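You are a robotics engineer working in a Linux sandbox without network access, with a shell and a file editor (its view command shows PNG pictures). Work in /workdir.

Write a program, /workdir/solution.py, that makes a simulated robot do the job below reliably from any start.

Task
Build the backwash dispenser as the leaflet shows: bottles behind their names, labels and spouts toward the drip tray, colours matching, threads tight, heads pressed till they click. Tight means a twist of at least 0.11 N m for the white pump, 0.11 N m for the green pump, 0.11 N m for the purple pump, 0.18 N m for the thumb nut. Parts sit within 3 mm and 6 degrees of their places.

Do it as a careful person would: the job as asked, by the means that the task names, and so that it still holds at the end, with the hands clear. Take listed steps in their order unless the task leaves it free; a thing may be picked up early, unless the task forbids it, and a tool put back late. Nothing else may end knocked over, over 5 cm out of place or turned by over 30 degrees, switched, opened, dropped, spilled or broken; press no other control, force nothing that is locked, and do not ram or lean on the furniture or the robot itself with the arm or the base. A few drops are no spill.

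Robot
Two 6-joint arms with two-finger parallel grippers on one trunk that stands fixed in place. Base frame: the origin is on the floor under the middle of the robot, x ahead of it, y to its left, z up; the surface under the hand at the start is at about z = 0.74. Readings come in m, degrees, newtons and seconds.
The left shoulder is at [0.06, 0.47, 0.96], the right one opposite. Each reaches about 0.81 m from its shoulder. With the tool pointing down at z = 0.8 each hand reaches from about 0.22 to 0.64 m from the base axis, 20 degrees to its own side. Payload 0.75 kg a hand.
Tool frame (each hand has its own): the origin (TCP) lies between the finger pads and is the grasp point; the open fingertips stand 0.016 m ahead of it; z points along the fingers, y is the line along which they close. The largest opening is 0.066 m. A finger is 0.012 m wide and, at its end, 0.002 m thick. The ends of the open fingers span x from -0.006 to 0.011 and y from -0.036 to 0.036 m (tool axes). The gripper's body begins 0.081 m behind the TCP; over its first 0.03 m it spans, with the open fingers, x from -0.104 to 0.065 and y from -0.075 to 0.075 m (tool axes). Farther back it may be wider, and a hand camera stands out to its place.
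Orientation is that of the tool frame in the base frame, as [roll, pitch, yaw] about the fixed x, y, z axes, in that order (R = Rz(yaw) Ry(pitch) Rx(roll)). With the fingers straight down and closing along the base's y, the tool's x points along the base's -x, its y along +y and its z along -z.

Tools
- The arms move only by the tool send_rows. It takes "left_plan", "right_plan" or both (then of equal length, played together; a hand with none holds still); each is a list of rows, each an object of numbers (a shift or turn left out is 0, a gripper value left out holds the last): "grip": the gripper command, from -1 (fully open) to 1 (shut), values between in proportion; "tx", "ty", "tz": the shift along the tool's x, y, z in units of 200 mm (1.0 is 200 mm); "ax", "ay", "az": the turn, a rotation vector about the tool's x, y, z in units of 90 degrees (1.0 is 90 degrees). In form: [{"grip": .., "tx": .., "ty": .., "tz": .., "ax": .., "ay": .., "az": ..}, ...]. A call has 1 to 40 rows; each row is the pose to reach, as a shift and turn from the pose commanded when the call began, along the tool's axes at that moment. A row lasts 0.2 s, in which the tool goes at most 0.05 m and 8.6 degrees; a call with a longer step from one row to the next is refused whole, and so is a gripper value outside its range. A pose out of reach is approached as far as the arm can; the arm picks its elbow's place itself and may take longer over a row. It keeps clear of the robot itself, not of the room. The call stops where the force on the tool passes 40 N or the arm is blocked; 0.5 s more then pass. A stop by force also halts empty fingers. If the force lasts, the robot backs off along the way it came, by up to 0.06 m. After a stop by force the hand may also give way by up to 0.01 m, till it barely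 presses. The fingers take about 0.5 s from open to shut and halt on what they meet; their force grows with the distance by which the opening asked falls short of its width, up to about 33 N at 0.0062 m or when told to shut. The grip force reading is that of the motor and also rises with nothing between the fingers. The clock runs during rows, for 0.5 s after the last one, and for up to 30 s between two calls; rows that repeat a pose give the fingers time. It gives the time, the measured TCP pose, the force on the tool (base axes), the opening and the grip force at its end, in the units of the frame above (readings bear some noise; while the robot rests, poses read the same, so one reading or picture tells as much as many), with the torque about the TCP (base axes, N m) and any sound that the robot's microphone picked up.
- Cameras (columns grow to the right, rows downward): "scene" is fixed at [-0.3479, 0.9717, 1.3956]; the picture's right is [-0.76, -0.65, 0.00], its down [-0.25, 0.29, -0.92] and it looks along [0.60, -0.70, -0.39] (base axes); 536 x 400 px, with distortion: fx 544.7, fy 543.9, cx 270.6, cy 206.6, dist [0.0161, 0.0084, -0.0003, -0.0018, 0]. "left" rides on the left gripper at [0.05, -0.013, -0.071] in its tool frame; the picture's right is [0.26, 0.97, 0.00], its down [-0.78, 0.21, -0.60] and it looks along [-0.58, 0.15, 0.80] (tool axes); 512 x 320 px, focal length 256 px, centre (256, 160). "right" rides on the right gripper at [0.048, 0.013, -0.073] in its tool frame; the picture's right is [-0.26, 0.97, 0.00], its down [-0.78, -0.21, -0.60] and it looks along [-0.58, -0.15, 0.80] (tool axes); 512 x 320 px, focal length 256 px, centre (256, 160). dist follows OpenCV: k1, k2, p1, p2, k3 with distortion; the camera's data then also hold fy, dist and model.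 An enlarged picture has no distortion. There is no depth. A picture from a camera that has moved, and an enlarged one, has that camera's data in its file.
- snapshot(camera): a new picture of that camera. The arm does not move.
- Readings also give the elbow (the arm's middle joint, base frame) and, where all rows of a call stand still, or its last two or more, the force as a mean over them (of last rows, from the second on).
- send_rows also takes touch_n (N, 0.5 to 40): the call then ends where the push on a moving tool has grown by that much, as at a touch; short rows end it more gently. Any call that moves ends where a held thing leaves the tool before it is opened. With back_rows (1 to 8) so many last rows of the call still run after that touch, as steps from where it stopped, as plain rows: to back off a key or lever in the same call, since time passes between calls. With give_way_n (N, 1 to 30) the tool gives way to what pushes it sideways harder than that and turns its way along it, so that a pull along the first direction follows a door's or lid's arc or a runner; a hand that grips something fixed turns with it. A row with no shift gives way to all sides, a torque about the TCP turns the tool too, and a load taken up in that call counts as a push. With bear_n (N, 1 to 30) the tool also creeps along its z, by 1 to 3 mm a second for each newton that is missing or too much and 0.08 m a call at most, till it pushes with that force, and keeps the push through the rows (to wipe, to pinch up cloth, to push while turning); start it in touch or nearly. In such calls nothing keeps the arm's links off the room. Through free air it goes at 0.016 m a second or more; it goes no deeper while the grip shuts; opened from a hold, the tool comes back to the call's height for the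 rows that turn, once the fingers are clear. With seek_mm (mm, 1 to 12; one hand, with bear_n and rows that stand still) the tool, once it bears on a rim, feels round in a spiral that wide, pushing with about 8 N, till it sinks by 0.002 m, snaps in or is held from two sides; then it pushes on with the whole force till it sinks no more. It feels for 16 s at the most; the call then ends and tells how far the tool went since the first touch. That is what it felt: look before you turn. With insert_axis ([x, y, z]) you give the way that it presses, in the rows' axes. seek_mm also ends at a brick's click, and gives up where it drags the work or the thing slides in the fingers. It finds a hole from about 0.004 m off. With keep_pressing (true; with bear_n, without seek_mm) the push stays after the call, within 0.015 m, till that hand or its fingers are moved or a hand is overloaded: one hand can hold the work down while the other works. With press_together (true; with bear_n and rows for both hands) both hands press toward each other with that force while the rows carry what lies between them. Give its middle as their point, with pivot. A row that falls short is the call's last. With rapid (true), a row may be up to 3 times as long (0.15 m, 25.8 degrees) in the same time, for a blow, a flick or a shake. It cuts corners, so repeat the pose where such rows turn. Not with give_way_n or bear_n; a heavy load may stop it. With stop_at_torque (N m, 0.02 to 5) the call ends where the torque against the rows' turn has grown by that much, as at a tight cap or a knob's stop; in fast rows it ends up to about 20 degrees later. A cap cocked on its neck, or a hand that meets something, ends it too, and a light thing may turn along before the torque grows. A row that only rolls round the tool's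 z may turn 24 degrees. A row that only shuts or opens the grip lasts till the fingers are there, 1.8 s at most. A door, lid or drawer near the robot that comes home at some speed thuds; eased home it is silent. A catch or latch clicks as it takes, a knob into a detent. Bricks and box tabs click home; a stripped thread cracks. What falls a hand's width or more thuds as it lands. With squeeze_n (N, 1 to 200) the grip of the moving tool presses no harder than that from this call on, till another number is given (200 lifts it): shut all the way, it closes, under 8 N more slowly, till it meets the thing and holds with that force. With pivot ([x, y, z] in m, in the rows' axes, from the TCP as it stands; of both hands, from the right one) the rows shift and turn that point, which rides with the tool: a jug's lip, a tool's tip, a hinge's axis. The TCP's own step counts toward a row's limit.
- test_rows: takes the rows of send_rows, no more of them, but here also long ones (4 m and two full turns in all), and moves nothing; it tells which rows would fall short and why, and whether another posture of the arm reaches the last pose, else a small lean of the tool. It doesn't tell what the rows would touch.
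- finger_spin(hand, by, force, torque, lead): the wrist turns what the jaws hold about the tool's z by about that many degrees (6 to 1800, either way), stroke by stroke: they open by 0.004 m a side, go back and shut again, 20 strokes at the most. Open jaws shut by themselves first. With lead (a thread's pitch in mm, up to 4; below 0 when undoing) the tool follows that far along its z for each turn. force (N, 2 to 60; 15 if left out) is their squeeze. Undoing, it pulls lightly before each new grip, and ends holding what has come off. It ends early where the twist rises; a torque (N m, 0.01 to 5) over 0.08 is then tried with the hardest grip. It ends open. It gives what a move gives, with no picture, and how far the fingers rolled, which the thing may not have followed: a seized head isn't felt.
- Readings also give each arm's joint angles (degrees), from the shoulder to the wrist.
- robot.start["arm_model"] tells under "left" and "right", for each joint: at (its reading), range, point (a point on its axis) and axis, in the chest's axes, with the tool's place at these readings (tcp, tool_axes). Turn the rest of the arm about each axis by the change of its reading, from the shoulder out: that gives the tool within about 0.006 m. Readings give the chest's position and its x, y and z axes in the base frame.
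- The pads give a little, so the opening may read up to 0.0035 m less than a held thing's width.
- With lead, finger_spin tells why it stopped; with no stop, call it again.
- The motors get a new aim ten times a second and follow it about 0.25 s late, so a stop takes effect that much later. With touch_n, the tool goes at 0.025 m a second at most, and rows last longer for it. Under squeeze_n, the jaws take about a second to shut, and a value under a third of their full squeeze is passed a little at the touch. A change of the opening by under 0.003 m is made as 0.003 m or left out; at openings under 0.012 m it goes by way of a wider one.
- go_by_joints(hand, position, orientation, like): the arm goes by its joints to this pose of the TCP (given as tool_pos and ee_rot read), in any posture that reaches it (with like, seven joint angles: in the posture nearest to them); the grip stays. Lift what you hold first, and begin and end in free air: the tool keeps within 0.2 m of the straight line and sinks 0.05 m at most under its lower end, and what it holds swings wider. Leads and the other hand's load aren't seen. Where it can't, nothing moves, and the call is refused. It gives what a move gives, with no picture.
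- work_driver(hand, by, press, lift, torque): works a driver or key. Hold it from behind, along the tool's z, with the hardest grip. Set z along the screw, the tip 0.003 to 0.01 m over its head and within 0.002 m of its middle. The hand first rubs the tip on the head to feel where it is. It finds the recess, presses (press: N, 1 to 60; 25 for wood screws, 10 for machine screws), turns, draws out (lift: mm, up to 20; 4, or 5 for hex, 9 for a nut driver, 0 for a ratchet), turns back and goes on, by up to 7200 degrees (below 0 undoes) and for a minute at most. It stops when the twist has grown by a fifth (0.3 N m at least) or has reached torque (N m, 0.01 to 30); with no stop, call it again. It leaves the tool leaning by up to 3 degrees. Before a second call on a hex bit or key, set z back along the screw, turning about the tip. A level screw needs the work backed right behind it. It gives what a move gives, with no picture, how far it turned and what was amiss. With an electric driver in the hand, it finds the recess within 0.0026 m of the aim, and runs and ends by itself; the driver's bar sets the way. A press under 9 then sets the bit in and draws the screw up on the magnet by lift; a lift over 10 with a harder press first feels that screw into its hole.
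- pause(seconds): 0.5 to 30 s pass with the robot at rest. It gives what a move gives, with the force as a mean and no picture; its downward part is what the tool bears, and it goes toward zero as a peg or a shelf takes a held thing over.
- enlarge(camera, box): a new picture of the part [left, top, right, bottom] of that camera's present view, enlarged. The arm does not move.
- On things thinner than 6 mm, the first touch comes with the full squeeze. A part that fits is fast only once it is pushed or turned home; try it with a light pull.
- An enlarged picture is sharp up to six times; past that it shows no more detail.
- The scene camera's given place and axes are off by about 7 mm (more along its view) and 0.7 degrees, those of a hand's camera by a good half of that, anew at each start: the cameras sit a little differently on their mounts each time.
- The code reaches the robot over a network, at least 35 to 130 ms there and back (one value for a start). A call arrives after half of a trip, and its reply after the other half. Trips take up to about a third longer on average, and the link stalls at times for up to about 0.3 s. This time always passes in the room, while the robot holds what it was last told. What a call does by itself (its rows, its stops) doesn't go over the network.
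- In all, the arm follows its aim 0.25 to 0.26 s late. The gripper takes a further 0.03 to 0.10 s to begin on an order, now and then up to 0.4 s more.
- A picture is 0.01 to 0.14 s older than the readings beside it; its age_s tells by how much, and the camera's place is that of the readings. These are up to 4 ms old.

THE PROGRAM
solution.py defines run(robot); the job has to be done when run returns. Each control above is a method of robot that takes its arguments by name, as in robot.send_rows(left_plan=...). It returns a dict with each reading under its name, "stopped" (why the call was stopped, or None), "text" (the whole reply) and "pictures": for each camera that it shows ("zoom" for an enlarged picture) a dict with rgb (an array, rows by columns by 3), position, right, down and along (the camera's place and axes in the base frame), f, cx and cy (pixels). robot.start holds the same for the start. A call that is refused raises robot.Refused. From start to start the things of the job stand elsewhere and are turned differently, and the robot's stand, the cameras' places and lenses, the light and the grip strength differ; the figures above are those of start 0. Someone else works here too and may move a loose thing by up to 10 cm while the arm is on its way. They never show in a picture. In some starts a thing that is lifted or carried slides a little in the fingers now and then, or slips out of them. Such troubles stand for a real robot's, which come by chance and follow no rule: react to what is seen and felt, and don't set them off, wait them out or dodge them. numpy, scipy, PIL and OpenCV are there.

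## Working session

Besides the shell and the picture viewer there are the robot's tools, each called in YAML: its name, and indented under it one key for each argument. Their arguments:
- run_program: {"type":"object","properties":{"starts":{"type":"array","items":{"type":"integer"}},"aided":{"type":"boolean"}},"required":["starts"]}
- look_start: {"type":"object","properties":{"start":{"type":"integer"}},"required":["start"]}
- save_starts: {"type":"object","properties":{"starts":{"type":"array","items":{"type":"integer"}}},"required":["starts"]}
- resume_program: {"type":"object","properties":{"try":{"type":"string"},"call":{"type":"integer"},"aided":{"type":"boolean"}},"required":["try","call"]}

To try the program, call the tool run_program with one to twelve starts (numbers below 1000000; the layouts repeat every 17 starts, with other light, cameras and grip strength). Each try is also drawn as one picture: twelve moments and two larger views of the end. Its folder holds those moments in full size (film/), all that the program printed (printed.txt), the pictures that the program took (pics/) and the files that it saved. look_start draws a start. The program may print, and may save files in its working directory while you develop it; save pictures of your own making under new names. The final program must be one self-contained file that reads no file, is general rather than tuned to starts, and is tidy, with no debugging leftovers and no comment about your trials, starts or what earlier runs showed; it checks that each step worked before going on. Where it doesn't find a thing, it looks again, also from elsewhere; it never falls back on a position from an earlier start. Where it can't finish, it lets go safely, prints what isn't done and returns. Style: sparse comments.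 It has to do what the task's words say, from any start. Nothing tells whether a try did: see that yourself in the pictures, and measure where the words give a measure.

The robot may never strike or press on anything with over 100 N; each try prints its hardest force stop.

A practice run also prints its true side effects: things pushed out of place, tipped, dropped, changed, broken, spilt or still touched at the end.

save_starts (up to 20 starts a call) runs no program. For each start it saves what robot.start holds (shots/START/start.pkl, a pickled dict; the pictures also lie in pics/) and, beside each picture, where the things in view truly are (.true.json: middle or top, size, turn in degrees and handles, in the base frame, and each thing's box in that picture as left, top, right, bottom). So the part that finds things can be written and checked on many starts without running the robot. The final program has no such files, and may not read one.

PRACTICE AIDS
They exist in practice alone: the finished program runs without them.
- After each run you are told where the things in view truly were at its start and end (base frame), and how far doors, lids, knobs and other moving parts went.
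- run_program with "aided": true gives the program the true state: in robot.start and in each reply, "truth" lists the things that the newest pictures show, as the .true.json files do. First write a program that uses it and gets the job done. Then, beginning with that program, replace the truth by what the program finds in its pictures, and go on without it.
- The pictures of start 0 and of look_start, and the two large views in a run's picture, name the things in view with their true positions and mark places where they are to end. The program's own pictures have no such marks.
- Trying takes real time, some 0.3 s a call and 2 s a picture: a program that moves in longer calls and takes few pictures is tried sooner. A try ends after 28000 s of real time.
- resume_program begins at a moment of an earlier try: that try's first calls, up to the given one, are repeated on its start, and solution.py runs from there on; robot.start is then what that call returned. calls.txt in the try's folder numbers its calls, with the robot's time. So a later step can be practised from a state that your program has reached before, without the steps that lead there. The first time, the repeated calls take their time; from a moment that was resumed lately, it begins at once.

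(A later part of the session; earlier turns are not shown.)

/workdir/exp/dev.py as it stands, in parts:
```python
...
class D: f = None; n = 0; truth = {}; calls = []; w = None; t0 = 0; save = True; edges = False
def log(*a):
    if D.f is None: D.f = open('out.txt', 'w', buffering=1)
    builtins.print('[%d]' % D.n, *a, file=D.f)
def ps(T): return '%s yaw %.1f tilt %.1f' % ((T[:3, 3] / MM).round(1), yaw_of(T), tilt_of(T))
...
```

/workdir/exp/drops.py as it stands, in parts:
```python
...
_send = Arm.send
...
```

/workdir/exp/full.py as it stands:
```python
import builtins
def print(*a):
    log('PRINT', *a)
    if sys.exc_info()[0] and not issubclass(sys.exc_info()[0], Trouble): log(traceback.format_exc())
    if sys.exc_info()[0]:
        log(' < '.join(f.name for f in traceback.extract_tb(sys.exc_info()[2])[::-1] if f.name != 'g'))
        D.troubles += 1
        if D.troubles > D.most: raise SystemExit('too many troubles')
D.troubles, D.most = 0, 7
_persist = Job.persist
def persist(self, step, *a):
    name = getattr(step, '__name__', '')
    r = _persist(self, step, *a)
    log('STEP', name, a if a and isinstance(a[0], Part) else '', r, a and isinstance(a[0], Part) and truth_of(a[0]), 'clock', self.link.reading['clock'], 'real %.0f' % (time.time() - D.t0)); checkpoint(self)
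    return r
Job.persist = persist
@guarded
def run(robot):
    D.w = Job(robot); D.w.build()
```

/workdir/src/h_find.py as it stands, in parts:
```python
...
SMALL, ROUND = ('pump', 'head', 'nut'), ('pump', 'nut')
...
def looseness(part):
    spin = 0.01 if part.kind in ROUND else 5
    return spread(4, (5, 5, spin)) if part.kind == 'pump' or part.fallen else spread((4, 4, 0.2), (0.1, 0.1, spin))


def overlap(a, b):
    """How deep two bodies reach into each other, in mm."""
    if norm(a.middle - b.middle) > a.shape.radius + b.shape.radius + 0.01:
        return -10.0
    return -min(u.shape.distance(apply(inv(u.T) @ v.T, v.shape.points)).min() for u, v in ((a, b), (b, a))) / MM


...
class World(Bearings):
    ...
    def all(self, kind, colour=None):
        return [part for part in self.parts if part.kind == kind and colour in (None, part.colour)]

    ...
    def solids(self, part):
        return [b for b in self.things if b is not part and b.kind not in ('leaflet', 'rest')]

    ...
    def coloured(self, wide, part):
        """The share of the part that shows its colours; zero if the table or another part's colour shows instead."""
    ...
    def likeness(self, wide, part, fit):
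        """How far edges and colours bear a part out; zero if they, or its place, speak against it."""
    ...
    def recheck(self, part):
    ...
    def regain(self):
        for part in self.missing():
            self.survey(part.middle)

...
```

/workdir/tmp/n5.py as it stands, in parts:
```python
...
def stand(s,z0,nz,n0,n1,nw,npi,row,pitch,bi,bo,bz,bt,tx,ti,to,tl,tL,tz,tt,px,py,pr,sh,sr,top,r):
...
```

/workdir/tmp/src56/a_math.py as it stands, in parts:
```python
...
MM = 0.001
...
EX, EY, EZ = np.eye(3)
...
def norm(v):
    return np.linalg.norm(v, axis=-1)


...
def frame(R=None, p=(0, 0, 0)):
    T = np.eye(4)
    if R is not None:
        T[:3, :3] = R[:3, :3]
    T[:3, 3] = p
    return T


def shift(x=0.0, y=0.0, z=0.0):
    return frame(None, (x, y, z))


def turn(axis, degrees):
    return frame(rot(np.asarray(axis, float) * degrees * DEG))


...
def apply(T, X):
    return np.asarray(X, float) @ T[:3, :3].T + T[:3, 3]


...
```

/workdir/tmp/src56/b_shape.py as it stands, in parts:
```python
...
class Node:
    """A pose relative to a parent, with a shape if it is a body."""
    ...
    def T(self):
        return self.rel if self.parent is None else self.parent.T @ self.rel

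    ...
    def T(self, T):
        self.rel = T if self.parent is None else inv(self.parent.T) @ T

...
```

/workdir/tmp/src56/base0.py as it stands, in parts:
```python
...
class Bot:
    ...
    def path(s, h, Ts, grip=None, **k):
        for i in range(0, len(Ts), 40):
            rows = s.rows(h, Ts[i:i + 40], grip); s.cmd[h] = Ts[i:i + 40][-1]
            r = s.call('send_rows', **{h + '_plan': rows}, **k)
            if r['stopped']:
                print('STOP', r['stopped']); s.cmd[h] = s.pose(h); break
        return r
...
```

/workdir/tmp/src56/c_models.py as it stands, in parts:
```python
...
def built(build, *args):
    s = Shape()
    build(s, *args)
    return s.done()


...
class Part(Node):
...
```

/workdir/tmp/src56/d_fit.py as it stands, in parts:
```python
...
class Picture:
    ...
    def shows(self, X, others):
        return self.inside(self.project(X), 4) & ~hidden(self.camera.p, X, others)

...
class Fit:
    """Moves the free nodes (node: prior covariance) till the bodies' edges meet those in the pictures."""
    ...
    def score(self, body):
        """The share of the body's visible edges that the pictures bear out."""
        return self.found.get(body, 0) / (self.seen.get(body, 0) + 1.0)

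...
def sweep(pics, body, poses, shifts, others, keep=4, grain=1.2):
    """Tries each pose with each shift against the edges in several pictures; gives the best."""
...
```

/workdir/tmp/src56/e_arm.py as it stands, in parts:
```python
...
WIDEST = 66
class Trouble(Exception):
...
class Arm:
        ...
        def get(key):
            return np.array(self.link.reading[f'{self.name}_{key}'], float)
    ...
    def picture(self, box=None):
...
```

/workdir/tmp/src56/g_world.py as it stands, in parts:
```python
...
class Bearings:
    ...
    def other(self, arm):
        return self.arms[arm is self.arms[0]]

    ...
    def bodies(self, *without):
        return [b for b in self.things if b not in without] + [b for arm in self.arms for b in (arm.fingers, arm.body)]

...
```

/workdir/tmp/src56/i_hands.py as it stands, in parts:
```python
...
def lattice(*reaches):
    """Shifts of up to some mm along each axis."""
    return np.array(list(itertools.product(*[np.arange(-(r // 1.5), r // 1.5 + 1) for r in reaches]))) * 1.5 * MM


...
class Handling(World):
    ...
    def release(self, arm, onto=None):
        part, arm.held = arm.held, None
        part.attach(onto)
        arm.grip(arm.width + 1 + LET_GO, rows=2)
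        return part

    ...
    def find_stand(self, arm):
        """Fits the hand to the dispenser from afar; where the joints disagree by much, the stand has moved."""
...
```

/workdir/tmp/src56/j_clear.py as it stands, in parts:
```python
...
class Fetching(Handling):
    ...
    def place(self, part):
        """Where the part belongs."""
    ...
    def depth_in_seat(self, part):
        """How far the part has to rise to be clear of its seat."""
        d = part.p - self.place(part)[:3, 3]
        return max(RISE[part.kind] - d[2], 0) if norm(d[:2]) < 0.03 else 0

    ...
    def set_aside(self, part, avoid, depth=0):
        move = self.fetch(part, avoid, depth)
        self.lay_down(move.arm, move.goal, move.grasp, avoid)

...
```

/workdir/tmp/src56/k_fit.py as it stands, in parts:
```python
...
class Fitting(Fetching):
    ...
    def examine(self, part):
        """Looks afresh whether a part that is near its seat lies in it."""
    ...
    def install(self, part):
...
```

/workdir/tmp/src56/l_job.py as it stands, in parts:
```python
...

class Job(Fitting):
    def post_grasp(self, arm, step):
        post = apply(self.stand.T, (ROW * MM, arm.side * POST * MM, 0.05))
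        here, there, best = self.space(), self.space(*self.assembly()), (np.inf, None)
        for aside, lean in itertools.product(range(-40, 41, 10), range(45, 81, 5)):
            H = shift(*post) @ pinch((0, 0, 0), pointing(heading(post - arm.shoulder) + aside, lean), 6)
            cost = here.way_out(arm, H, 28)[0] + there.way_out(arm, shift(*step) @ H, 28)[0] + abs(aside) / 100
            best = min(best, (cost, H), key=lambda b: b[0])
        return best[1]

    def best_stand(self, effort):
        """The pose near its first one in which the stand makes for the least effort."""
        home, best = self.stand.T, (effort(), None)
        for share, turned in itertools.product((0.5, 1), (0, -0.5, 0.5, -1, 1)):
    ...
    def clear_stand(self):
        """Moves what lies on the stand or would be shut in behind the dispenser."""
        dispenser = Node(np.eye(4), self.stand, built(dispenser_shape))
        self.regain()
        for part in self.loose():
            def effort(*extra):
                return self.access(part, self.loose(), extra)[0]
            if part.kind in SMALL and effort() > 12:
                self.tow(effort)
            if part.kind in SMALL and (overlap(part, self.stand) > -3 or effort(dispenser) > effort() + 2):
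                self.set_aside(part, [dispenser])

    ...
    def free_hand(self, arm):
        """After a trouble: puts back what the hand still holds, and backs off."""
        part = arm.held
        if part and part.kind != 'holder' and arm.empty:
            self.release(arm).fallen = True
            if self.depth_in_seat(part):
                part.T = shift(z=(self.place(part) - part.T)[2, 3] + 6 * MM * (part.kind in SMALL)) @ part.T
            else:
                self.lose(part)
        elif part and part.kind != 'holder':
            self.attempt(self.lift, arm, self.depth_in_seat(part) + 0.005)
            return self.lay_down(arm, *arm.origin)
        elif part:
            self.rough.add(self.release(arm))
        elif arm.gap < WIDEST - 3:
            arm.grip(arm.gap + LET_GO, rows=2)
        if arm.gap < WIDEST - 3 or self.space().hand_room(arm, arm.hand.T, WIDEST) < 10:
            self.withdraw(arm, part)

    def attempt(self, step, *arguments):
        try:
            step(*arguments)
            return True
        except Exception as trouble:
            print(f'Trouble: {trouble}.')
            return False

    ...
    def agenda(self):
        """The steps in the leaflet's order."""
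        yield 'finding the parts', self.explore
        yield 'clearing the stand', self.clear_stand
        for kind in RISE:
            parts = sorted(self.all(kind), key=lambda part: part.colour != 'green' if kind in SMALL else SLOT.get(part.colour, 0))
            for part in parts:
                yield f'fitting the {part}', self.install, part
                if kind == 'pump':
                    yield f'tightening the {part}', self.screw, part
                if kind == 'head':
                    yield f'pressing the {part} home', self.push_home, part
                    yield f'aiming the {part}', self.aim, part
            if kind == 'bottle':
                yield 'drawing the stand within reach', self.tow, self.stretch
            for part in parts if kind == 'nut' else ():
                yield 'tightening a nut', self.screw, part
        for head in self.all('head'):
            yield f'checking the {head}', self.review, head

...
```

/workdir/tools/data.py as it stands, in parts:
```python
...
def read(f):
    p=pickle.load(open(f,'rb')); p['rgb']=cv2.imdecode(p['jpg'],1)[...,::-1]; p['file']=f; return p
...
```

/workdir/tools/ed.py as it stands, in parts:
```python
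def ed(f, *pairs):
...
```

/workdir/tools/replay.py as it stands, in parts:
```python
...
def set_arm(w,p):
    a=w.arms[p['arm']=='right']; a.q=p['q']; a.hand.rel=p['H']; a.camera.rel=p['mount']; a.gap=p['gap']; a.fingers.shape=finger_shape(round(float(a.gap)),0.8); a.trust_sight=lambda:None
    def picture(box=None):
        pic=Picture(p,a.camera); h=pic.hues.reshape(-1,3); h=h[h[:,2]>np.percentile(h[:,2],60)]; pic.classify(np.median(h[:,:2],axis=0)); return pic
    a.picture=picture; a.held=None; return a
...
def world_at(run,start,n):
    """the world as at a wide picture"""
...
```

```bash
cd /workdir && sed -n 50,268p src/d_fit.py
```

```text
    def inside(self, u, margin=2):
        return ((u >= margin) & (u <= self.size - 1 - margin)).all(-1)

    def rays(self, u):
        d = (np.asarray(u, float) - self.centre) / self.f
        return np.concatenate([d, np.ones_like(d[..., :1])], -1) @ self.camera.T[:3, :3].T

    def lift(self, u, z):
        """The points at height z that are seen at the pixels u."""
        d, eye = self.rays(u), self.camera.p
        return eye + d * (z - eye[2]) / np.minimum(d[..., 2:], -1e-3)


def sample(image, u):
    u = u.astype(np.float32)
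    return cv2.remap(image, u[..., 0], u[..., 1], cv2.INTER_LINEAR, borderMode=cv2.BORDER_REPLICATE)


def hidden(eye, X, bodies, own=None, grow=0.7 * MM):
    out = np.zeros(len(X), bool)
    length = norm(X - eye)
    d = (X - eye) / length[:, None]
    for body in bodies:
        c = body.middle - eye
        near = ~out & (norm(d * np.clip(d @ c, 0, length)[:, None] - c) < body.shape.radius + grow)
        if near.any() and not (body.eye and norm(body.eye.p - eye) < 0.02):
            W = inv(body.T)
            joined = own is not None and (body is own or body is own.parent)
            out[near] = body.shape.hides(apply(W, eye), apply(W, X[near]), -0.35 * MM if joined else grow)
    return out


def outline(pic, body, others=(), spacing=5.0, margin=3):
    """The visible edge samples of a body: points, picture normals, polarity, weight, curve."""
    E, T = body.shape.edges, body.T
    K = inv(pic.camera.T) @ T
    c = apply(K, E[:, :3])
    z = np.maximum(c[:, 2:], 1e-3)
    t = E[:, 3:6] @ K[:3, :3].T
    step = (t[:, :2] - c[:, :2] / z * t[:, 2:]) / z * pic.f * MM
    stride = 2 ** np.clip(np.round(np.log2(spacing / (norm(step) + 1e-6))), 0, 5)
    keep = (c[:, 2] > 0.02) & (E[:, 12] % stride == 0)
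    E, stride, step = E[keep], stride[keep], step[keep]
    view = unit(inv(K)[:3, 3] - E[:, :3])
    side = unit(np.cross(E[:, 3:6], view))
    facing = (side * unit(E[:, 6:9])).sum(1)
    loose = norm(E[:, 6:9]) == 0
    side *= np.where(loose, np.sign(E[:, 9]), np.sign(facing))[:, None]
    local = E[:, :3] + side * np.abs(E[:, 9:10])
    X = apply(T, local)
    u = pic.project(X)
    n = unit(step[:, ::-1] * (1, -1))
    n *= np.sign(((pic.project(apply(T, local + side * 1e-4)) - u) * n).sum(1))[:, None]
    corner = norm(E[:, 6:9]) > 1.2
    contour = ~corner | (np.abs(facing) > 0.7)
    keep = pic.inside(u, margin) & (contour | (E[:, 9] == 0)) & (np.abs((view * E[:, 3:6]).sum(1)) < 0.96)
    probe = apply(T, local + unit(E[:, 6:9]) * 0.42 * np.abs(E[:, 9:10]))
    keep[keep] = ~hidden(pic.camera.p, probe[keep], [body], body)
    keep[keep] = ~hidden(pic.camera.p, X[keep], [b for b in others if b is not body], body)
    weight = E[:, 11] * np.where(contour, 1, 0.5) * np.minimum(stride, 8) / 8
    return local[keep], n[keep], (E[:, 10] * contour)[keep], weight[keep], E[keep, 13].astype(int)


def balanced(weight, n):
    """Weights under which the short ends of a long thing count nearly as much as its sides."""
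    M = np.linalg.inv((n.T * weight) @ n / weight.sum() + 0.07 * np.eye(2))
    even = weight * ((n @ M) * n).sum(1)
    return even * weight.sum() / even.sum()


def edge_peaks(pic, u, n, pol, reach):
    """Offsets and strengths of the picture's edges along each normal."""
    k = np.arange(-reach - 2, reach + 3)
    line = u[:, None] + n[:, None] * k[:, None]
    along = (n[:, ::-1] * (1.5, -1.5))[:, None]
    tone = sum(sample(pic.tone, line + s * along) for s in (-1, 0, 1)) / 3
    g = (tone[:, 2:] - tone[:, :-2]) / 2
    m = np.sqrt((g * g).mean(2))
    a, b, c = m[:, :-2], m[:, 1:-1], m[:, 2:]
    peak = (b > a) & (b >= c) & (g[:, 1:-1].sum(2) * pol[:, None] >= 0) & pic.inside(line[:, 2:-2], 1)
    offset = k[2:-2] + np.clip(0.5 * (a - c) / np.minimum(a - 2 * b + c, -1e-9), -0.5, 0.5)
    strength = peak * b * b / (b * b + 0.014 ** 2) * (0.6 + 0.4 * b / (b + 0.05))
    best = np.argsort(-strength * np.exp(-0.5 * (offset / reach) ** 2), axis=1)[:, :6]
    return np.take_along_axis(offset, best, 1), np.take_along_axis(strength, best, 1)


class Track:
    """The edges of one body in one picture, with the picture's edges near them."""

    def __init__(self, pic, body, others, reach):
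        self.pic, self.body = pic, body
        self.local, self.n, pol, self.weight, self.curve = outline(pic, body, others)
        if len(self.local):
            X = apply(body.T, self.local)
            self.u = pic.project(X)
            self.scale = pic.f * MM / pic.local(X)[:, 2]
            pixels = int(np.clip(reach * np.median(self.scale), 4, 70))
            self.offset, self.strength = edge_peaks(pic, self.u, self.n, pol, pixels)

    def match(self, blur):
        X = apply(self.body.T, self.local)
        miss = self.offset - ((self.pic.project(X) - self.u) * self.n).sum(1)[:, None]
        sigma = np.hypot(blur * self.scale, 0.6)
        w = self.strength * np.exp(-0.5 * (miss / sigma[:, None]) ** 2)
        total = w.sum(1) + 1e-9
        return X, (w * miss).sum(1) / total, total / (total + 0.15), sigma, w.max(1)

    def equations(self, nodes, blur):
        """The normal equations, allowing for each edge being drawn a little off as a whole."""
        X, miss, trust, sigma, _ = self.match(blur)
        c = self.pic.local(X)
        g = np.c_[self.n, -(self.n * c[:, :2]).sum(1) / c[:, 2]] * self.pic.f / c[:, 2:]
        g = g @ self.pic.camera.T[:3, :3].T
        J = np.zeros((len(X), 6 * len(nodes)))
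        for i, node in enumerate(nodes):
            sign = (node in self.body.chain()) - (node in self.pic.camera.chain())
            if sign:
                J[:, 6 * i:6 * i + 6] = sign * np.c_[g, np.cross(X - node.p, g)] @ reframe(node.T)
        A, w = np.c_[J, miss], 0.4 * trust * self.weight / sigma ** 2 * max(1, blur / 0.4) ** 2
        starts = np.unique(self.curve, return_index=True)[1]
        sums = np.add.reduceat(A * w[:, None], starts)
        slack = np.add.reduceat(w, starts) + 1 / np.hypot(0.15 * self.scale[starts], 0.2) ** 2
        N = (A.T * w) @ A - (sums.T / slack) @ sums
        return N[:-1, :-1], N[:-1, -1]


class Fit:
    """Moves the free nodes (node: prior covariance) till the bodies' edges meet those in the pictures."""

    def __init__(self, pics, bodies, free, others=(), reach=4.0, priors=None, pairs=None):
        self.nodes = list(free)
        priors = {**{node: node.rel for node in free}, **(priors or {})}
        others = list(dict.fromkeys([*bodies, *others]))
        P = np.zeros((6 * len(free),) * 2)
        for i, node in enumerate(free):
            P[6 * i:6 * i + 6, 6 * i:6 * i + 6] = np.linalg.inv(free[node])
        self.H = P
        for span, blurs in ((reach, np.geomspace(reach / 2, 0.4, 7)), (1.5, (0.4, 0.3, 0.2, 0.2, 0.2))):
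            tracks = [Track(pic, body, others, span) for pic, body in pairs or itertools.product(pics, bodies)]
            self.tracks = [t for t in tracks if len(t.local)]
            for blur in blurs if free else ():
                H = P
                b = P @ np.concatenate([twist(inv(node.rel) @ priors[node]) for node in free])
                for track in self.tracks:
                    dH, db = track.equations(self.nodes, blur)
                    H, b = H + dH, b + db
                for node, d in zip(free, np.linalg.solve(H, b).reshape(-1, 6)):
                    node.rel = node.rel @ untwist(d)
                self.H = H
        self.seen, self.found = {}, {}
        for track in self.tracks:
            hit = np.minimum(track.match(0.35)[4] / 0.4, 1)
            self.seen[track.body] = self.seen.get(track.body, 0) + track.weight.sum()
            self.found[track.body] = self.found.get(track.body, 0) + balanced(track.weight, track.n) @ hit

    def score(self, body):
        """The share of the body's visible edges that the pictures bear out."""
        return self.found.get(body, 0) / (self.seen.get(body, 0) + 1.0)

    def cov(self, node):
        i = 6 * self.nodes.index(node)
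        return np.linalg.inv(self.H)[i:i + 6, i:i + 6]


def edge_maps(pic, level):
    """How strongly each place of the reduced picture shows an edge: 16 signed, then 8 unsigned directions."""
    if level not in pic.maps:
        tone = pic.tone
        if level > 1:
            tone = cv2.resize(tone, None, fx=1 / level, fy=1 / level, interpolation=cv2.INTER_AREA)
        g = (cv2.Sobel(tone, cv2.CV_32F, 1, 0) + 1j * cv2.Sobel(tone, cv2.CV_32F, 0, 1)) / 8
        g = np.take_along_axis(g, np.abs(g).argmax(2)[..., None], 2)[..., 0]
        m = np.abs(g) + 1e-9
        strength = m * m / (m * m + 0.025 ** 2) * (0.6 + 0.4 * m / (m + 0.08))
        maps = [strength * np.maximum((g * np.exp(-1j * np.pi * k / 8)).real / m, 0) ** 8 for k in range(16)]
        maps += [np.maximum(maps[k], maps[k + 8]) for k in range(8)]
        cross = cv2.getStructuringElement(cv2.MORPH_CROSS, (3, 3))
        pic.maps[level] = np.array([cv2.GaussianBlur(cv2.dilate(m.astype(np.float32), cross), (0, 0), 0.7)
                                    for m in maps])
    return pic.maps[level]


def level_for(pic, X, grain):
    """How far to reduce the picture for a pixel to span some mm at X."""
    return 2 ** int(np.clip(np.round(np.log2(grain * pic.f * MM / max(pic.local(X)[2], 0.03) / 1.5)), 0, 4))


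def layers(n, pol):
    k = np.round(np.arctan2(n[:, 1], n[:, 0]) * 8 / np.pi).astype(int)
    return np.where(pol == 0, 16 + k % 8, (k + 8 * (pol < 0)) % 16)


def distinct(found, shape, apart, keep):
    best, ends = [], np.array([shape.lo, shape.hi])
    for score, T in sorted(found, key=lambda f: -f[0]):
        if len(best) < keep and all(norm(apply(T, ends) - apply(B, ends)).max() > apart * MM for _, B in best):
            best.append((score, T))
    return best


def sweep(pics, body, poses, shifts, others, keep=4, grain=1.2):
    """Tries each pose with each shift against the edges in several pictures; gives the best."""
    home, found = body.rel, []
    for body.T in poses:
        total, mass = np.zeros(len(shifts)), 1.0
        for pic in pics:
            level = level_for(pic, body.middle, grain)
            local, n, pol, weight, _ = outline(pic, body, others, 4.0 * level, -8 * level)
            if len(local) > 5:
                maps, u = edge_maps(pic, level), pic.project(apply(body.T, local) + shifts[:, None])
                x, y = np.clip((u + 0.5) // level, 0, np.array(maps.shape[:0:-1]) - 1).astype(int).transpose(2, 0, 1)
                total += np.where(pic.inside(u), maps[layers(n, pol), y, x], 0.4) @ balanced(weight, n)
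                mass += weight.sum()
        found += [(total[k] / mass, shift(*shifts[k]) @ body.T) for k in np.argsort(-total)[:12]]
    body.rel = home
    return [T for _, T in distinct(found, body.shape, 3 * grain, keep)]
```

```bash
cd /workdir && cat > tmp/m61.py <<'E'
__name__='x'; exec(open('/workdir/tmp/m48.py').read()); import time
for n in (391,395,399,401,405,408,412,415,419,423,425,429):
    if not os.path.exists('/workdir/runs/044_start176/p%05dw.pkl'%n): continue
    w,arm=world_at(44,176,n); wide=arm.picture()
    p=Part('bar',shift(.477,-.066,.780)@turn(EZ,1)@turn(EY,43)@shift(z=-.004)); p.fallen=True; w.parts.append(p)
    ok=w.find_stand(arm)
    for span in (6,2.5): fit=Fit([wide],[p],{p:looseness(p)},w.bodies(p),span)
    print(n,ok,(p.middle*1000).round(),p.T[:3,2].round(2),'score %.2f seen %.0f'%(fit.score(p),fit.seen.get(p,0)),'col %.2f'%w.coloured(wide,p),'view %.2f'%wide.shows(apply(p.T,p.shape.edges[::4,:3]),w.bodies(p)).mean(),'sunk %.0f'%max(overlap(p,b) for b in w.solids(p)), w.likeness(wide,p,fit))
E
OMP_NUM_THREADS=1 python tmp/m61.py 2>&1 | cut -c1-150
```

```text
391 True [480. -65. 779.] [0.63 0.01 0.77] score 0.90 seen 30 col 0.40 view 0.28 sunk 4 0
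395 True [481. -65. 779.] [0.71 0.03 0.7 ] score 0.92 seen 55 col 0.00 view 0.47 sunk 2 0
399 True [475. -70. 785.] [ 0.66 -0.01  0.75] score 0.63 seen 116 col 0.00 view 0.98 sunk 2 0
401 True [477. -65. 783.] [0.65 0.02 0.76] score 0.61 seen 66 col 0.40 view 0.53 sunk 2 0
405 True [479. -65. 779.] [0.6  0.03 0.8 ] score 0.81 seen 14 col 0.50 view 0.23 sunk 3 0
408 True [480. -66. 781.] [0.71 0.03 0.7 ] score 0.78 seen 41 col 0.40 view 0.57 sunk 1 0.9030571165089226
412 True [475. -67. 787.] [0.69 0.01 0.73] score 0.62 seen 104 col 0.00 view 0.90 sunk 1 0
415 True [482. -65. 780.] [0.68 0.02 0.73] score 0.87 seen 24 col 0.40 view 0.46 sunk 2 0
419 True [478. -66. 782.] [0.68 0.01 0.74] score 0.84 seen 16 col 0.40 view 0.21 sunk 3 0
423 True [481. -65. 780.] [0.68 0.03 0.73] score 0.74 seen 93 col 0.00 view 0.88 sunk 2 0
```

```bash
cd /workdir && cp tmp/src56/h_find.py src/h_find.py && cat > tmp/ed57.py <<'E'
from ed import ed
ed('l', """class Job(Fitting):
""", """class Job(Fitting):
    def __init__(self, robot):
        super().__init__(robot)
        self.fitted = []

""", """            self.release(arm).fallen = True
            if self.depth_in_seat(part):
""", """            self.release(arm).fallen = True
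            for bottle in self.all('bottle') if part.kind not in SMALL else ():
                bottle.fallen |= bottle in self.fitted and norm((bottle.p - part.middle)[:2]) < part.shape.radius + 0.06
            if self.depth_in_seat(part):
""", """    def attempt(self, step, *arguments):
""", """    def fit(self, part):
        \"\"\"Installs the part, and before it the bottles that a falling thing has knocked out of their seats.\"\"\"
        for bottle in self.fitted:
            if bottle.fallen and bottle.parent and not self.examine(bottle):
                self.recheck(bottle)
        for bottle in self.fitted:
            if not bottle.parent:
                self.regain()
                if overlap(part, self.dispenser()) > 0:
                    self.set_aside(part, [])
                self.install(bottle)
        self.install(part)
        self.fitted.append(part)

    def attempt(self, step, *arguments):
""", """yield f'fitting the {part}', self.install, part""", """yield f'fitting the {part}', self.fit, part""",
"""        dispenser = Node(np.eye(4), self.stand, built(dispenser_shape))
""", """        dispenser = self.dispenser()
""", """    def post_grasp(self, arm, step):
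""", """    def dispenser(self):
        return Node(np.eye(4), self.stand, built(dispenser_shape))

    def post_grasp(self, arm, step):
""")
E
PYTHONPATH=tools python tmp/ed57.py; cat exp/drops.py; sed -n 50,71p exp/dev.py; cat exp/spies.py | cut -c1-200
```

```text
# practice only: lets chosen parts go in mid-carry, to test the recovery
D.most = 24; D.dropping = None; D.rng = np.random.default_rng(START())
D.drops = list(D.rng.choice(['tray', 'grid', 'bottle', 'bottle', 'bar', 'nut', 'pump', 'head', 'head'], 5, replace=False))
_travel = Bearings.travel
def travel(w, arm, q, *a):
    if arm.held and arm.held.kind in D.drops and norm(arm.pose(q)[:3, 3] - arm.hand.p) > 0.1 and norm((arm.load_at(q) - w.place(arm.held)[:3, 3])[:2]) < 0.03:
        D.drops.remove(arm.held.kind); D.dropping = arm
    try: return _travel(w, arm, q, *a)
    finally: D.dropping = None
Bearings.travel = travel
_send = Arm.send
def send(arm, poses, gap=None, **o):
    if D.dropping is not arm: return _send(arm, poses, gap, **o)
    D.dropping = None; k = max(1, int(len(poses) * D.rng.uniform(0.15, 0.85)))
    _send(arm, poses[:k]); log('PRINT DROP', arm.held, ps(arm.held.T)); _send(arm, poses[k:k + 3], min(arm.gap + 12, WIDEST)); _send(arm, [arm.command], 0)
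    raise Trouble(f'the {arm.held} slipped out')
Arm.send = send
def spy(cls, name, show=lambda r, *a, **k: r):
    f = getattr(cls, name)
    def g(*a, **k):
        r = f(*a, **k); log(name, show(r, *a, **k)); return r
    g.__name__ = name; setattr(cls, name, g)
def guarded(main):
    def run(robot):
        D.t0 = time.time(); note_truth(robot.start.get('truth'))
        try: main(robot)
        except BaseException: log(traceback.format_exc()); builtins.print(traceback.format_exc().splitlines()[-1])
        log('end: real %.0f s, cpu %.0f s, clock %s' % (time.time() - D.t0, time.process_time(), D.calls and D.calls[-1].get('clock')))
        pickle.dump(dict(calls=D.calls, truth=D.truth), open('log.pkl', 'wb'))
    return run
def checkpoint(w):
    """state to go on from with resume_program (call number in the file name)"""
    nodes = w.things + [p for p in w.parts if p not in w.things]
    def ref(n): return None if n is None else nodes.index(n) if n in nodes else 'left' if n is w.arms[0].pinch else 'right'
    S = dict(nodes=[(b.kind, b.shape is SHAPES['labelled'], ref(b.parent), {k: v for k, v in vars(b).items() if k not in ('shape', 'parent')}) for b in nodes],
             things=len(w.things), parts=[nodes.index(p) for p in w.parts], world={k: getattr(w, k) for k in ('bench', 'bounds', 'floor')}, truth=D.truth, n=D.n,
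             pinch=[a.pinch.rel for a in w.arms], extra={k: getattr(w, k) for k in ('holder_trail',) if hasattr(w, k)}, parked=[a.name for a in w.parked], reading={k: v for k, v in w.link.reading.items() if k not in ('pictures', 'truth')},
             arms=[(ref(a.held), a.camera.rel, {k: v for k, v in vars(a).items() if k not in ('link', 'held') and not isinstance(v, Node)}) for a in w.arms])
    pickle.dump(S, open('state%05d.pkl' % D.n, 'wb')); log('checkpoint', D.n)
spy(Handling, 'track', lambda r, w, arm, part, *a: (bool(r), part, '%.2f %.0f' % w.note[:2], tw(w.note[2]), tw(w.note[3])))
spy(Handling, 'measure', lambda r, w, arm, *a: ('%.2f %.0f' % (r, w.note[0]), tw(w.note[1]), 'sd', tw(w.note[2]), 'gap %.1f' % arm.gap, arm.force))
spy(Handling, 'find_stand', lambda r, w, arm: (arm, '%.2f' % w.note[0], tw(w.note[1]), ps(w.stand.T)))
spy(Handling, 'take', lambda r, w, p, m: (r, p, 'gap %.1f of %.1f' % (m.arm.gap, m.width), tw(twist(inv(p.T @ m.grasp) @ m.arm.hand.T))))
spy(Fetching, 'plan', lambda m, w, p, *a: m and '==== %s %s cost %.1f %s grasp %s lean %.0f/%.0f q %s %s' % (p, m.arm, m.cost, 'relay' if m.then else 'direct', ps(m.grasp), 180 - tilt_of(p.T @ m.grasp
spy(World, 'discover', lambda r, w, arm, wide: (arm, wide.n, w.missing()))
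spy(World, 'recheck', lambda r, w, part, *a: (r, part, part in w.rough, ps(part.T)))
spy(Fetching, 'drag', lambda r, w, h, goal: (ps(h.T), ps(goal)))
def true_off(part):
    """truth of the part in the true stand's axes"""
    T = [t for t in D.truth.values() if kind_of(t['name']) == part.kind and part.colour in (None, colour_of(t['name'])) and t['n'] > D.n - 5]
    if not T or 'dispenser stand' not in D.truth: return ''
    t = min(T, key=lambda t: norm(t['centre'] - part.middle)); S = D.truth['dispenser stand']
    P = frame(D.w.stand.T, (*S['centre'][:2], TABLE)) @ inv(D.w.stand.T) @ part.T
    return 'err %s tilt %s' % (((apply(P, part.shape.middle) - t['centre']) / MM).round(1), t['tilt'])
spy(Job, 'sight', lambda f, w, arm, part, seat, *a: '%s sc %.2f F %s %s' % (w.off(part, seat.T), f, arm.force, true_off(part)))
_edge = Arm.edge
def edge(self, T, scale, point):
    r = _edge(self, T, scale, point); m = -self.miss(getattr(self, 'final', T), point)
    D.edges and log('   e', (m / margins(1, 1)).round(1), self.taut[:3].round(1), self.force)
    return r
Arm.edge = edge
_sink = Arm.sink
def sink(self, T, *a, **k):
    self.final = T; r = _sink(self, T, *a, **k); del self.final; log('sink', r, (-self.miss(T, a[1]) / margins(1, 1)).round(1), self.force); return r
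Arm.sink = sink
spy(Arm, 'wiggle', lambda r, a, T, point, *b, **k: ((-a.miss(T, point) / margins(1, 1)).round(1), a.force))
def START(): return int(os.getcwd().split("start")[-1]) if "start" in os.getcwd() else 0
def truth_of(part):
    T = [t for t in D.w.link.reading.get('truth') or [] if kind_of(t['name']) == part.kind]
    t = min(T, key=lambda t: norm(t['centre'] - part.middle)) if T else None
    return t and (t['centre'], t['foot_top_z'], t['yaw'], t['tilt'])
spy(Handling, 'find_hand', lambda f, w, arm, *a, **k: (tw(w.note), ' '.join('%s %.2f/%.0f' % (b.kind, f.score(b), s) for b, s in f.seen.items() if s > 8)))
spy(Job, 'wrench', lambda r, w, p: (p, r[0], 'lean %.0f' % (180 - tilt_of(r[1])), r[2], r[0].joints(shift(*p.p) @ r[1]).round(), r[0].joints(shift(*p.p) @ turn(EZ, -r[2]) @ r[1]).round()))
_swing = Job.swing
def swing(w, arm, H, axis, start, end, *a, **k):
    r = _swing(w, arm, H, axis, start, end, *a, **k)
    if end < start: log('stroke', end, k.get('stop_at_torque'), bool(r), 'tz %.2f went %.0f' % (arm.torque[2], yaw_of(arm.hand.T @ inv(H))), (apply(inv(w.stand.T), axis) / MM).round(1), arm.gap)
    return r
Job.swing = swing
spy(Job, 'examine', lambda r, w, p: (r, p))
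spy(Handling, 'haul', lambda r, w, arm, T, *a: (tw(arm.miss(T, (0, 0, 0))), arm.force, arm.gap))
```

```bash
cd /workdir && cat > tmp/m62.py <<'E'
__name__='x'; exec(open('/workdir/tmp/m48.py').read()); import time
d='/workdir/runs/044_start176/'
L={'left':[],'right':[]}
truth=shift(.477,-.066,.780)@turn(EZ,1)@turn(EY,43)@shift(z=-.004)
for f in sorted(glob.glob(d+'p00[4-9]*w.pkl'))[:90]:
    p=read(f); n=int(f[-10:-5]); w,arm=world_at(44,176,n); wide=arm.picture(); b=Part('bar',truth)
    v=wide.shows(apply(b.T,b.shape.edges[::4,:3]),w.bodies(b)).mean()
    if v>.6: L[p['arm']].append(n)
print(L)
for nl,nr in list(zip(L['left'],L['right']))[:6]:
    w,arm=world_at(44,176,nl); other=set_arm(w,read(d+'p%05dw.pkl'%nr)); w.find_stand(arm); w.find_stand(other)
    pics=[arm.picture(),other.picture()]; b=Part('bar',w.stand.T); b.fallen=True; t=time.time()
    poses=[w.stand.T@shift(x*MM,0,z*MM)@turn(EZ,yaw)@turn(EY,roll)@shift(z=-.004) for x in range(-50,111,20) for z in (20,40,60) for yaw in (-4,-2,0,2,4) for roll in range(-75,91,15) if not 10<x<62]
    shifts=apply(frame(w.stand.T),2*lattice(5,36,5))
    found=sweep(pics,b,poses,shifts,w.bodies(b),8,2)
    print(nl,nr,len(poses),len(shifts),'t',time.time()-t)
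    for b.T in found:
        for span in (6,2.5): fit=Fit(pics,[b],{b:looseness(b)},w.bodies(b),span)
        print('   ',(b.middle*1000).round(),b.T[:3,2].round(2),'score %.2f seen %.0f'%(fit.score(b),fit.seen.get(b,0)),'sunk %.0f'%max(overlap(b,c) for c in w.solids(b)))
E
OMP_NUM_THREADS=1 timeout 500 python tmp/m62.py 2>&1 | cut -c1-150
```

```text
{'left': [412, 423, 427, 430, 433, 537, 575, 578, 667, 670, 676, 682, 693, 696], 'right': [459, 477, 620, 639]}
412 459 1260 2401 t 56.562203884124756
    [481. -65. 780.] [0.7  0.03 0.71] score 0.90 seen 141 sunk 1
    [459. -82. 757.] [ 0.99  0.15 -0.01] score 0.81 seen 56 sunk 6
    [460. -81. 755.] [ 0.99  0.1  -0.04] score 0.80 seen 51 sunk 7
    [466. -80. 755.] [0.96 0.09 0.28] score 0.84 seen 65 sunk 6
    [458. -58. 791.] [ 1.    0.03 -0.09] score 0.77 seen 120 sunk 3
    [458. -58. 792.] [ 1.    0.03 -0.08] score 0.77 seen 117 sunk 4
    [464. -84. 768.] [0.98 0.11 0.19] score 0.74 seen 66 sunk 7
    [466. -82. 759.] [0.95 0.08 0.29] score 0.84 seen 66 sunk 6
423 477 1260 2401 t 41.184531450271606
    [568. -87. 760.] [-0.71 -0.01  0.71] score 0.23 seen 3 sunk 4
    [584. -86. 759.] [ 0.99  0.11 -0.02] score 0.58 seen 5 sunk -5
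    [582. -89. 751.] [-0.7  -0.02  0.71] score 0.44 seen 4 sunk -2
    [573. -88. 760.] [-0.71 -0.01  0.71] score 0.33 seen 4 sunk 4
    [568. -87. 763.] [-0.87 -0.04  0.5 ] score 0.48 seen 2 sunk 4
    [477. -70. 772.] [0.89 0.03 0.46] score 0.87 seen 109 sunk 5
    [582. -87. 760.] [-0.86 -0.11  0.5 ] score 0.20 seen 0 sunk 4
    [566. -87. 763.] [-0.5  -0.01  0.87] score 0.55 seen 4 sunk 5
427 620 1260 2401 t 49.40761041641235
    [470. -97. 766.] [0.98 0.06 0.21] score 0.72 seen 47 sunk 5
    [481. -65. 780.] [0.69 0.02 0.73] score 0.83 seen 127 sunk 2
    [ 469. -104.  766.] [0.98 0.09 0.2 ] score 0.73 seen 41 sunk 6
    [471. -44. 770.] [0.97 0.03 0.23] score 0.79 seen 87 sunk 7
    [ 466. -104.  763.] [ 1.    0.07 -0.03] score 0.66 seen 37 sunk 6
    [473. -29. 758.] [0.97 0.03 0.23] score 0.83 seen 68 sunk 7
    [470. -54. 774.] [0.97 0.03 0.24] score 0.92 seen 94 sunk 5
    [ 461. -107.  769.] [1.   0.03 0.01] score 0.85 seen 51 sunk 7
430 639 1260 2401 t 27.491469144821167
    [584. -19. 805.] [-0.51 -0.05  0.86] score 0.51 seen 21 sunk -10
    [586. -26. 811.] [-0.33 -0.03  0.94] score 0.51 seen 20 sunk -7
    [584. -24. 811.] [-0.49 -0.05  0.87] score 0.50 seen 20 sunk -7
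    [586. -20. 811.] [0.99 0.12 0.02] score 0.49 seen 21 sunk -10
    [585. -16. 811.] [-0.31 -0.01  0.95] score 0.47 seen 23 sunk -8
    [576.  -8. 810.] [-0.67  0.    0.74] score 0.45 seen 30 sunk -7
    [587. -26. 811.] [1.   0.09 0.02] score 0.41 seen 21 sunk -10
    [583.   0. 804.] [-0.69 -0.02  0.72] score 0.40 seen 36 sunk -10
```

```bash
cd /workdir && cat exp/upto.py; cat > exp/bardrop.py <<'E'
D.most = 5; D.drops = ['bar']
def send(arm, poses, gap=None, **o):
    if D.dropping is not arm: return _send(arm, poses, gap, **o)
    D.dropping = None; k = max(1, int(len(poses) * D.rng.uniform(0.45, 1)))
    _send(arm, poses[:k]); log('PRINT DROP', arm.held, ps(arm.held.T), ps(D.w.place(arm.held))); _send(arm, poses[k:k + 3] or poses[-1:], min(arm.gap + 12, WIDEST)); _send(arm, [arm.command], 0)
    raise Trouble(f'the {arm.held} slipped out')
Arm.send = send
_agenda = Job.agenda
def agenda(w):
    for step in _agenda(w):
        if 'nut' in step[0]: return
        yield step
Job.agenda = agenda
E
grep -n "def send" -A32 src/e_arm.py; tools/build.sh exp/spies.py exp/full.py exp/drops.py exp/bardrop.py; python -c "import solution"
```

```text
# practice only: ends early
_agenda = Job.agenda
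def agenda(w):
    if START() == 168: D.most = 0
    for step in _agenda(w):
        if 'pump' in step[0] or (START() != 165 and 'clearing' in step[0]): return
        yield step
Job.agenda = agenda
Job.return_holder = Job.rest = lambda w: None
_explore = World.explore
def explore(w):
    _explore(w)
    for p in w.parts:
        T = [t for t in D.truth.values() if kind_of(t['name']) == p.kind and p.colour in (None, colour_of(t['name']))]
        e = min([norm((t['centre'] - apply(p.T, (p.shape.lo + p.shape.hi) / 2))[:2]) for t in T] or [0]) / MM
        if e > 12: log('PRINT WRONG', p, round(e))
World.explore = explore
141:    def send(self, poses, gap=None, **options):
142-        """Plays commanded poses; gives the reason if the robot stopped short."""
143-        poses = [T for A, B in zip([self.command] + poses, poses) for T in steps(A, B, 48, 8.3)]
144-        for i in range(0, len(poses), 40):
145-            rows = [dict(zip(('tx', 'ty', 'tz', 'ax', 'ay', 'az'),
146-                             (twist(inv(self.command) @ T) / np.repeat([0.2, np.pi / 2], 3)).round(7).tolist()))
147-                    for T in poses[i:i + 40]]
148-            if gap is not None:
149-                rows[0]['grip'] = float(np.clip(1 - 2 * gap / WIDEST, -1, 1))
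150-            reply = self.link.call('send_rows', **{self.name + '_plan': rows}, **options)
151-            stopped = reply['stopped']
152-            self.command = poses[i:i + 40][-1]
153-            if not stopped and 'out of reach' in reply['text']:
154-                stopped, self.astray = 'out of reach', True
155-            if stopped:
156-                self.rest_here()
157-            if self.held and gap is None and self.empty:
158-                raise Trouble(f'the {self.held} slipped out')
159-            if stopped:
160-                return stopped
161-
162-    def grip(self, gap, squeeze=200, rows=1):
163-        self.send([self.command] * rows, gap, squeeze_n=squeeze)
164-
165-    def follow(self, way, speed=1.0, free=True, rest=0, **options):
166-        """Goes through joint readings, leading each joint by what friction and weight take off it."""
167-        aims, last = [self.ik(self.command)], self.q
168-        learning = min(0.4 + np.abs(way[-1] - last).max() / 15, 1)
169-        for q in way:
170-            self.taut = np.clip(self.taut + (q - last) / 0.12, -1, 1)
171-            aims.append(q + self.bias + self.taut * PLAY)
172-            last = q
173-        aims = np.array(aims)
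3024 solution.py
```

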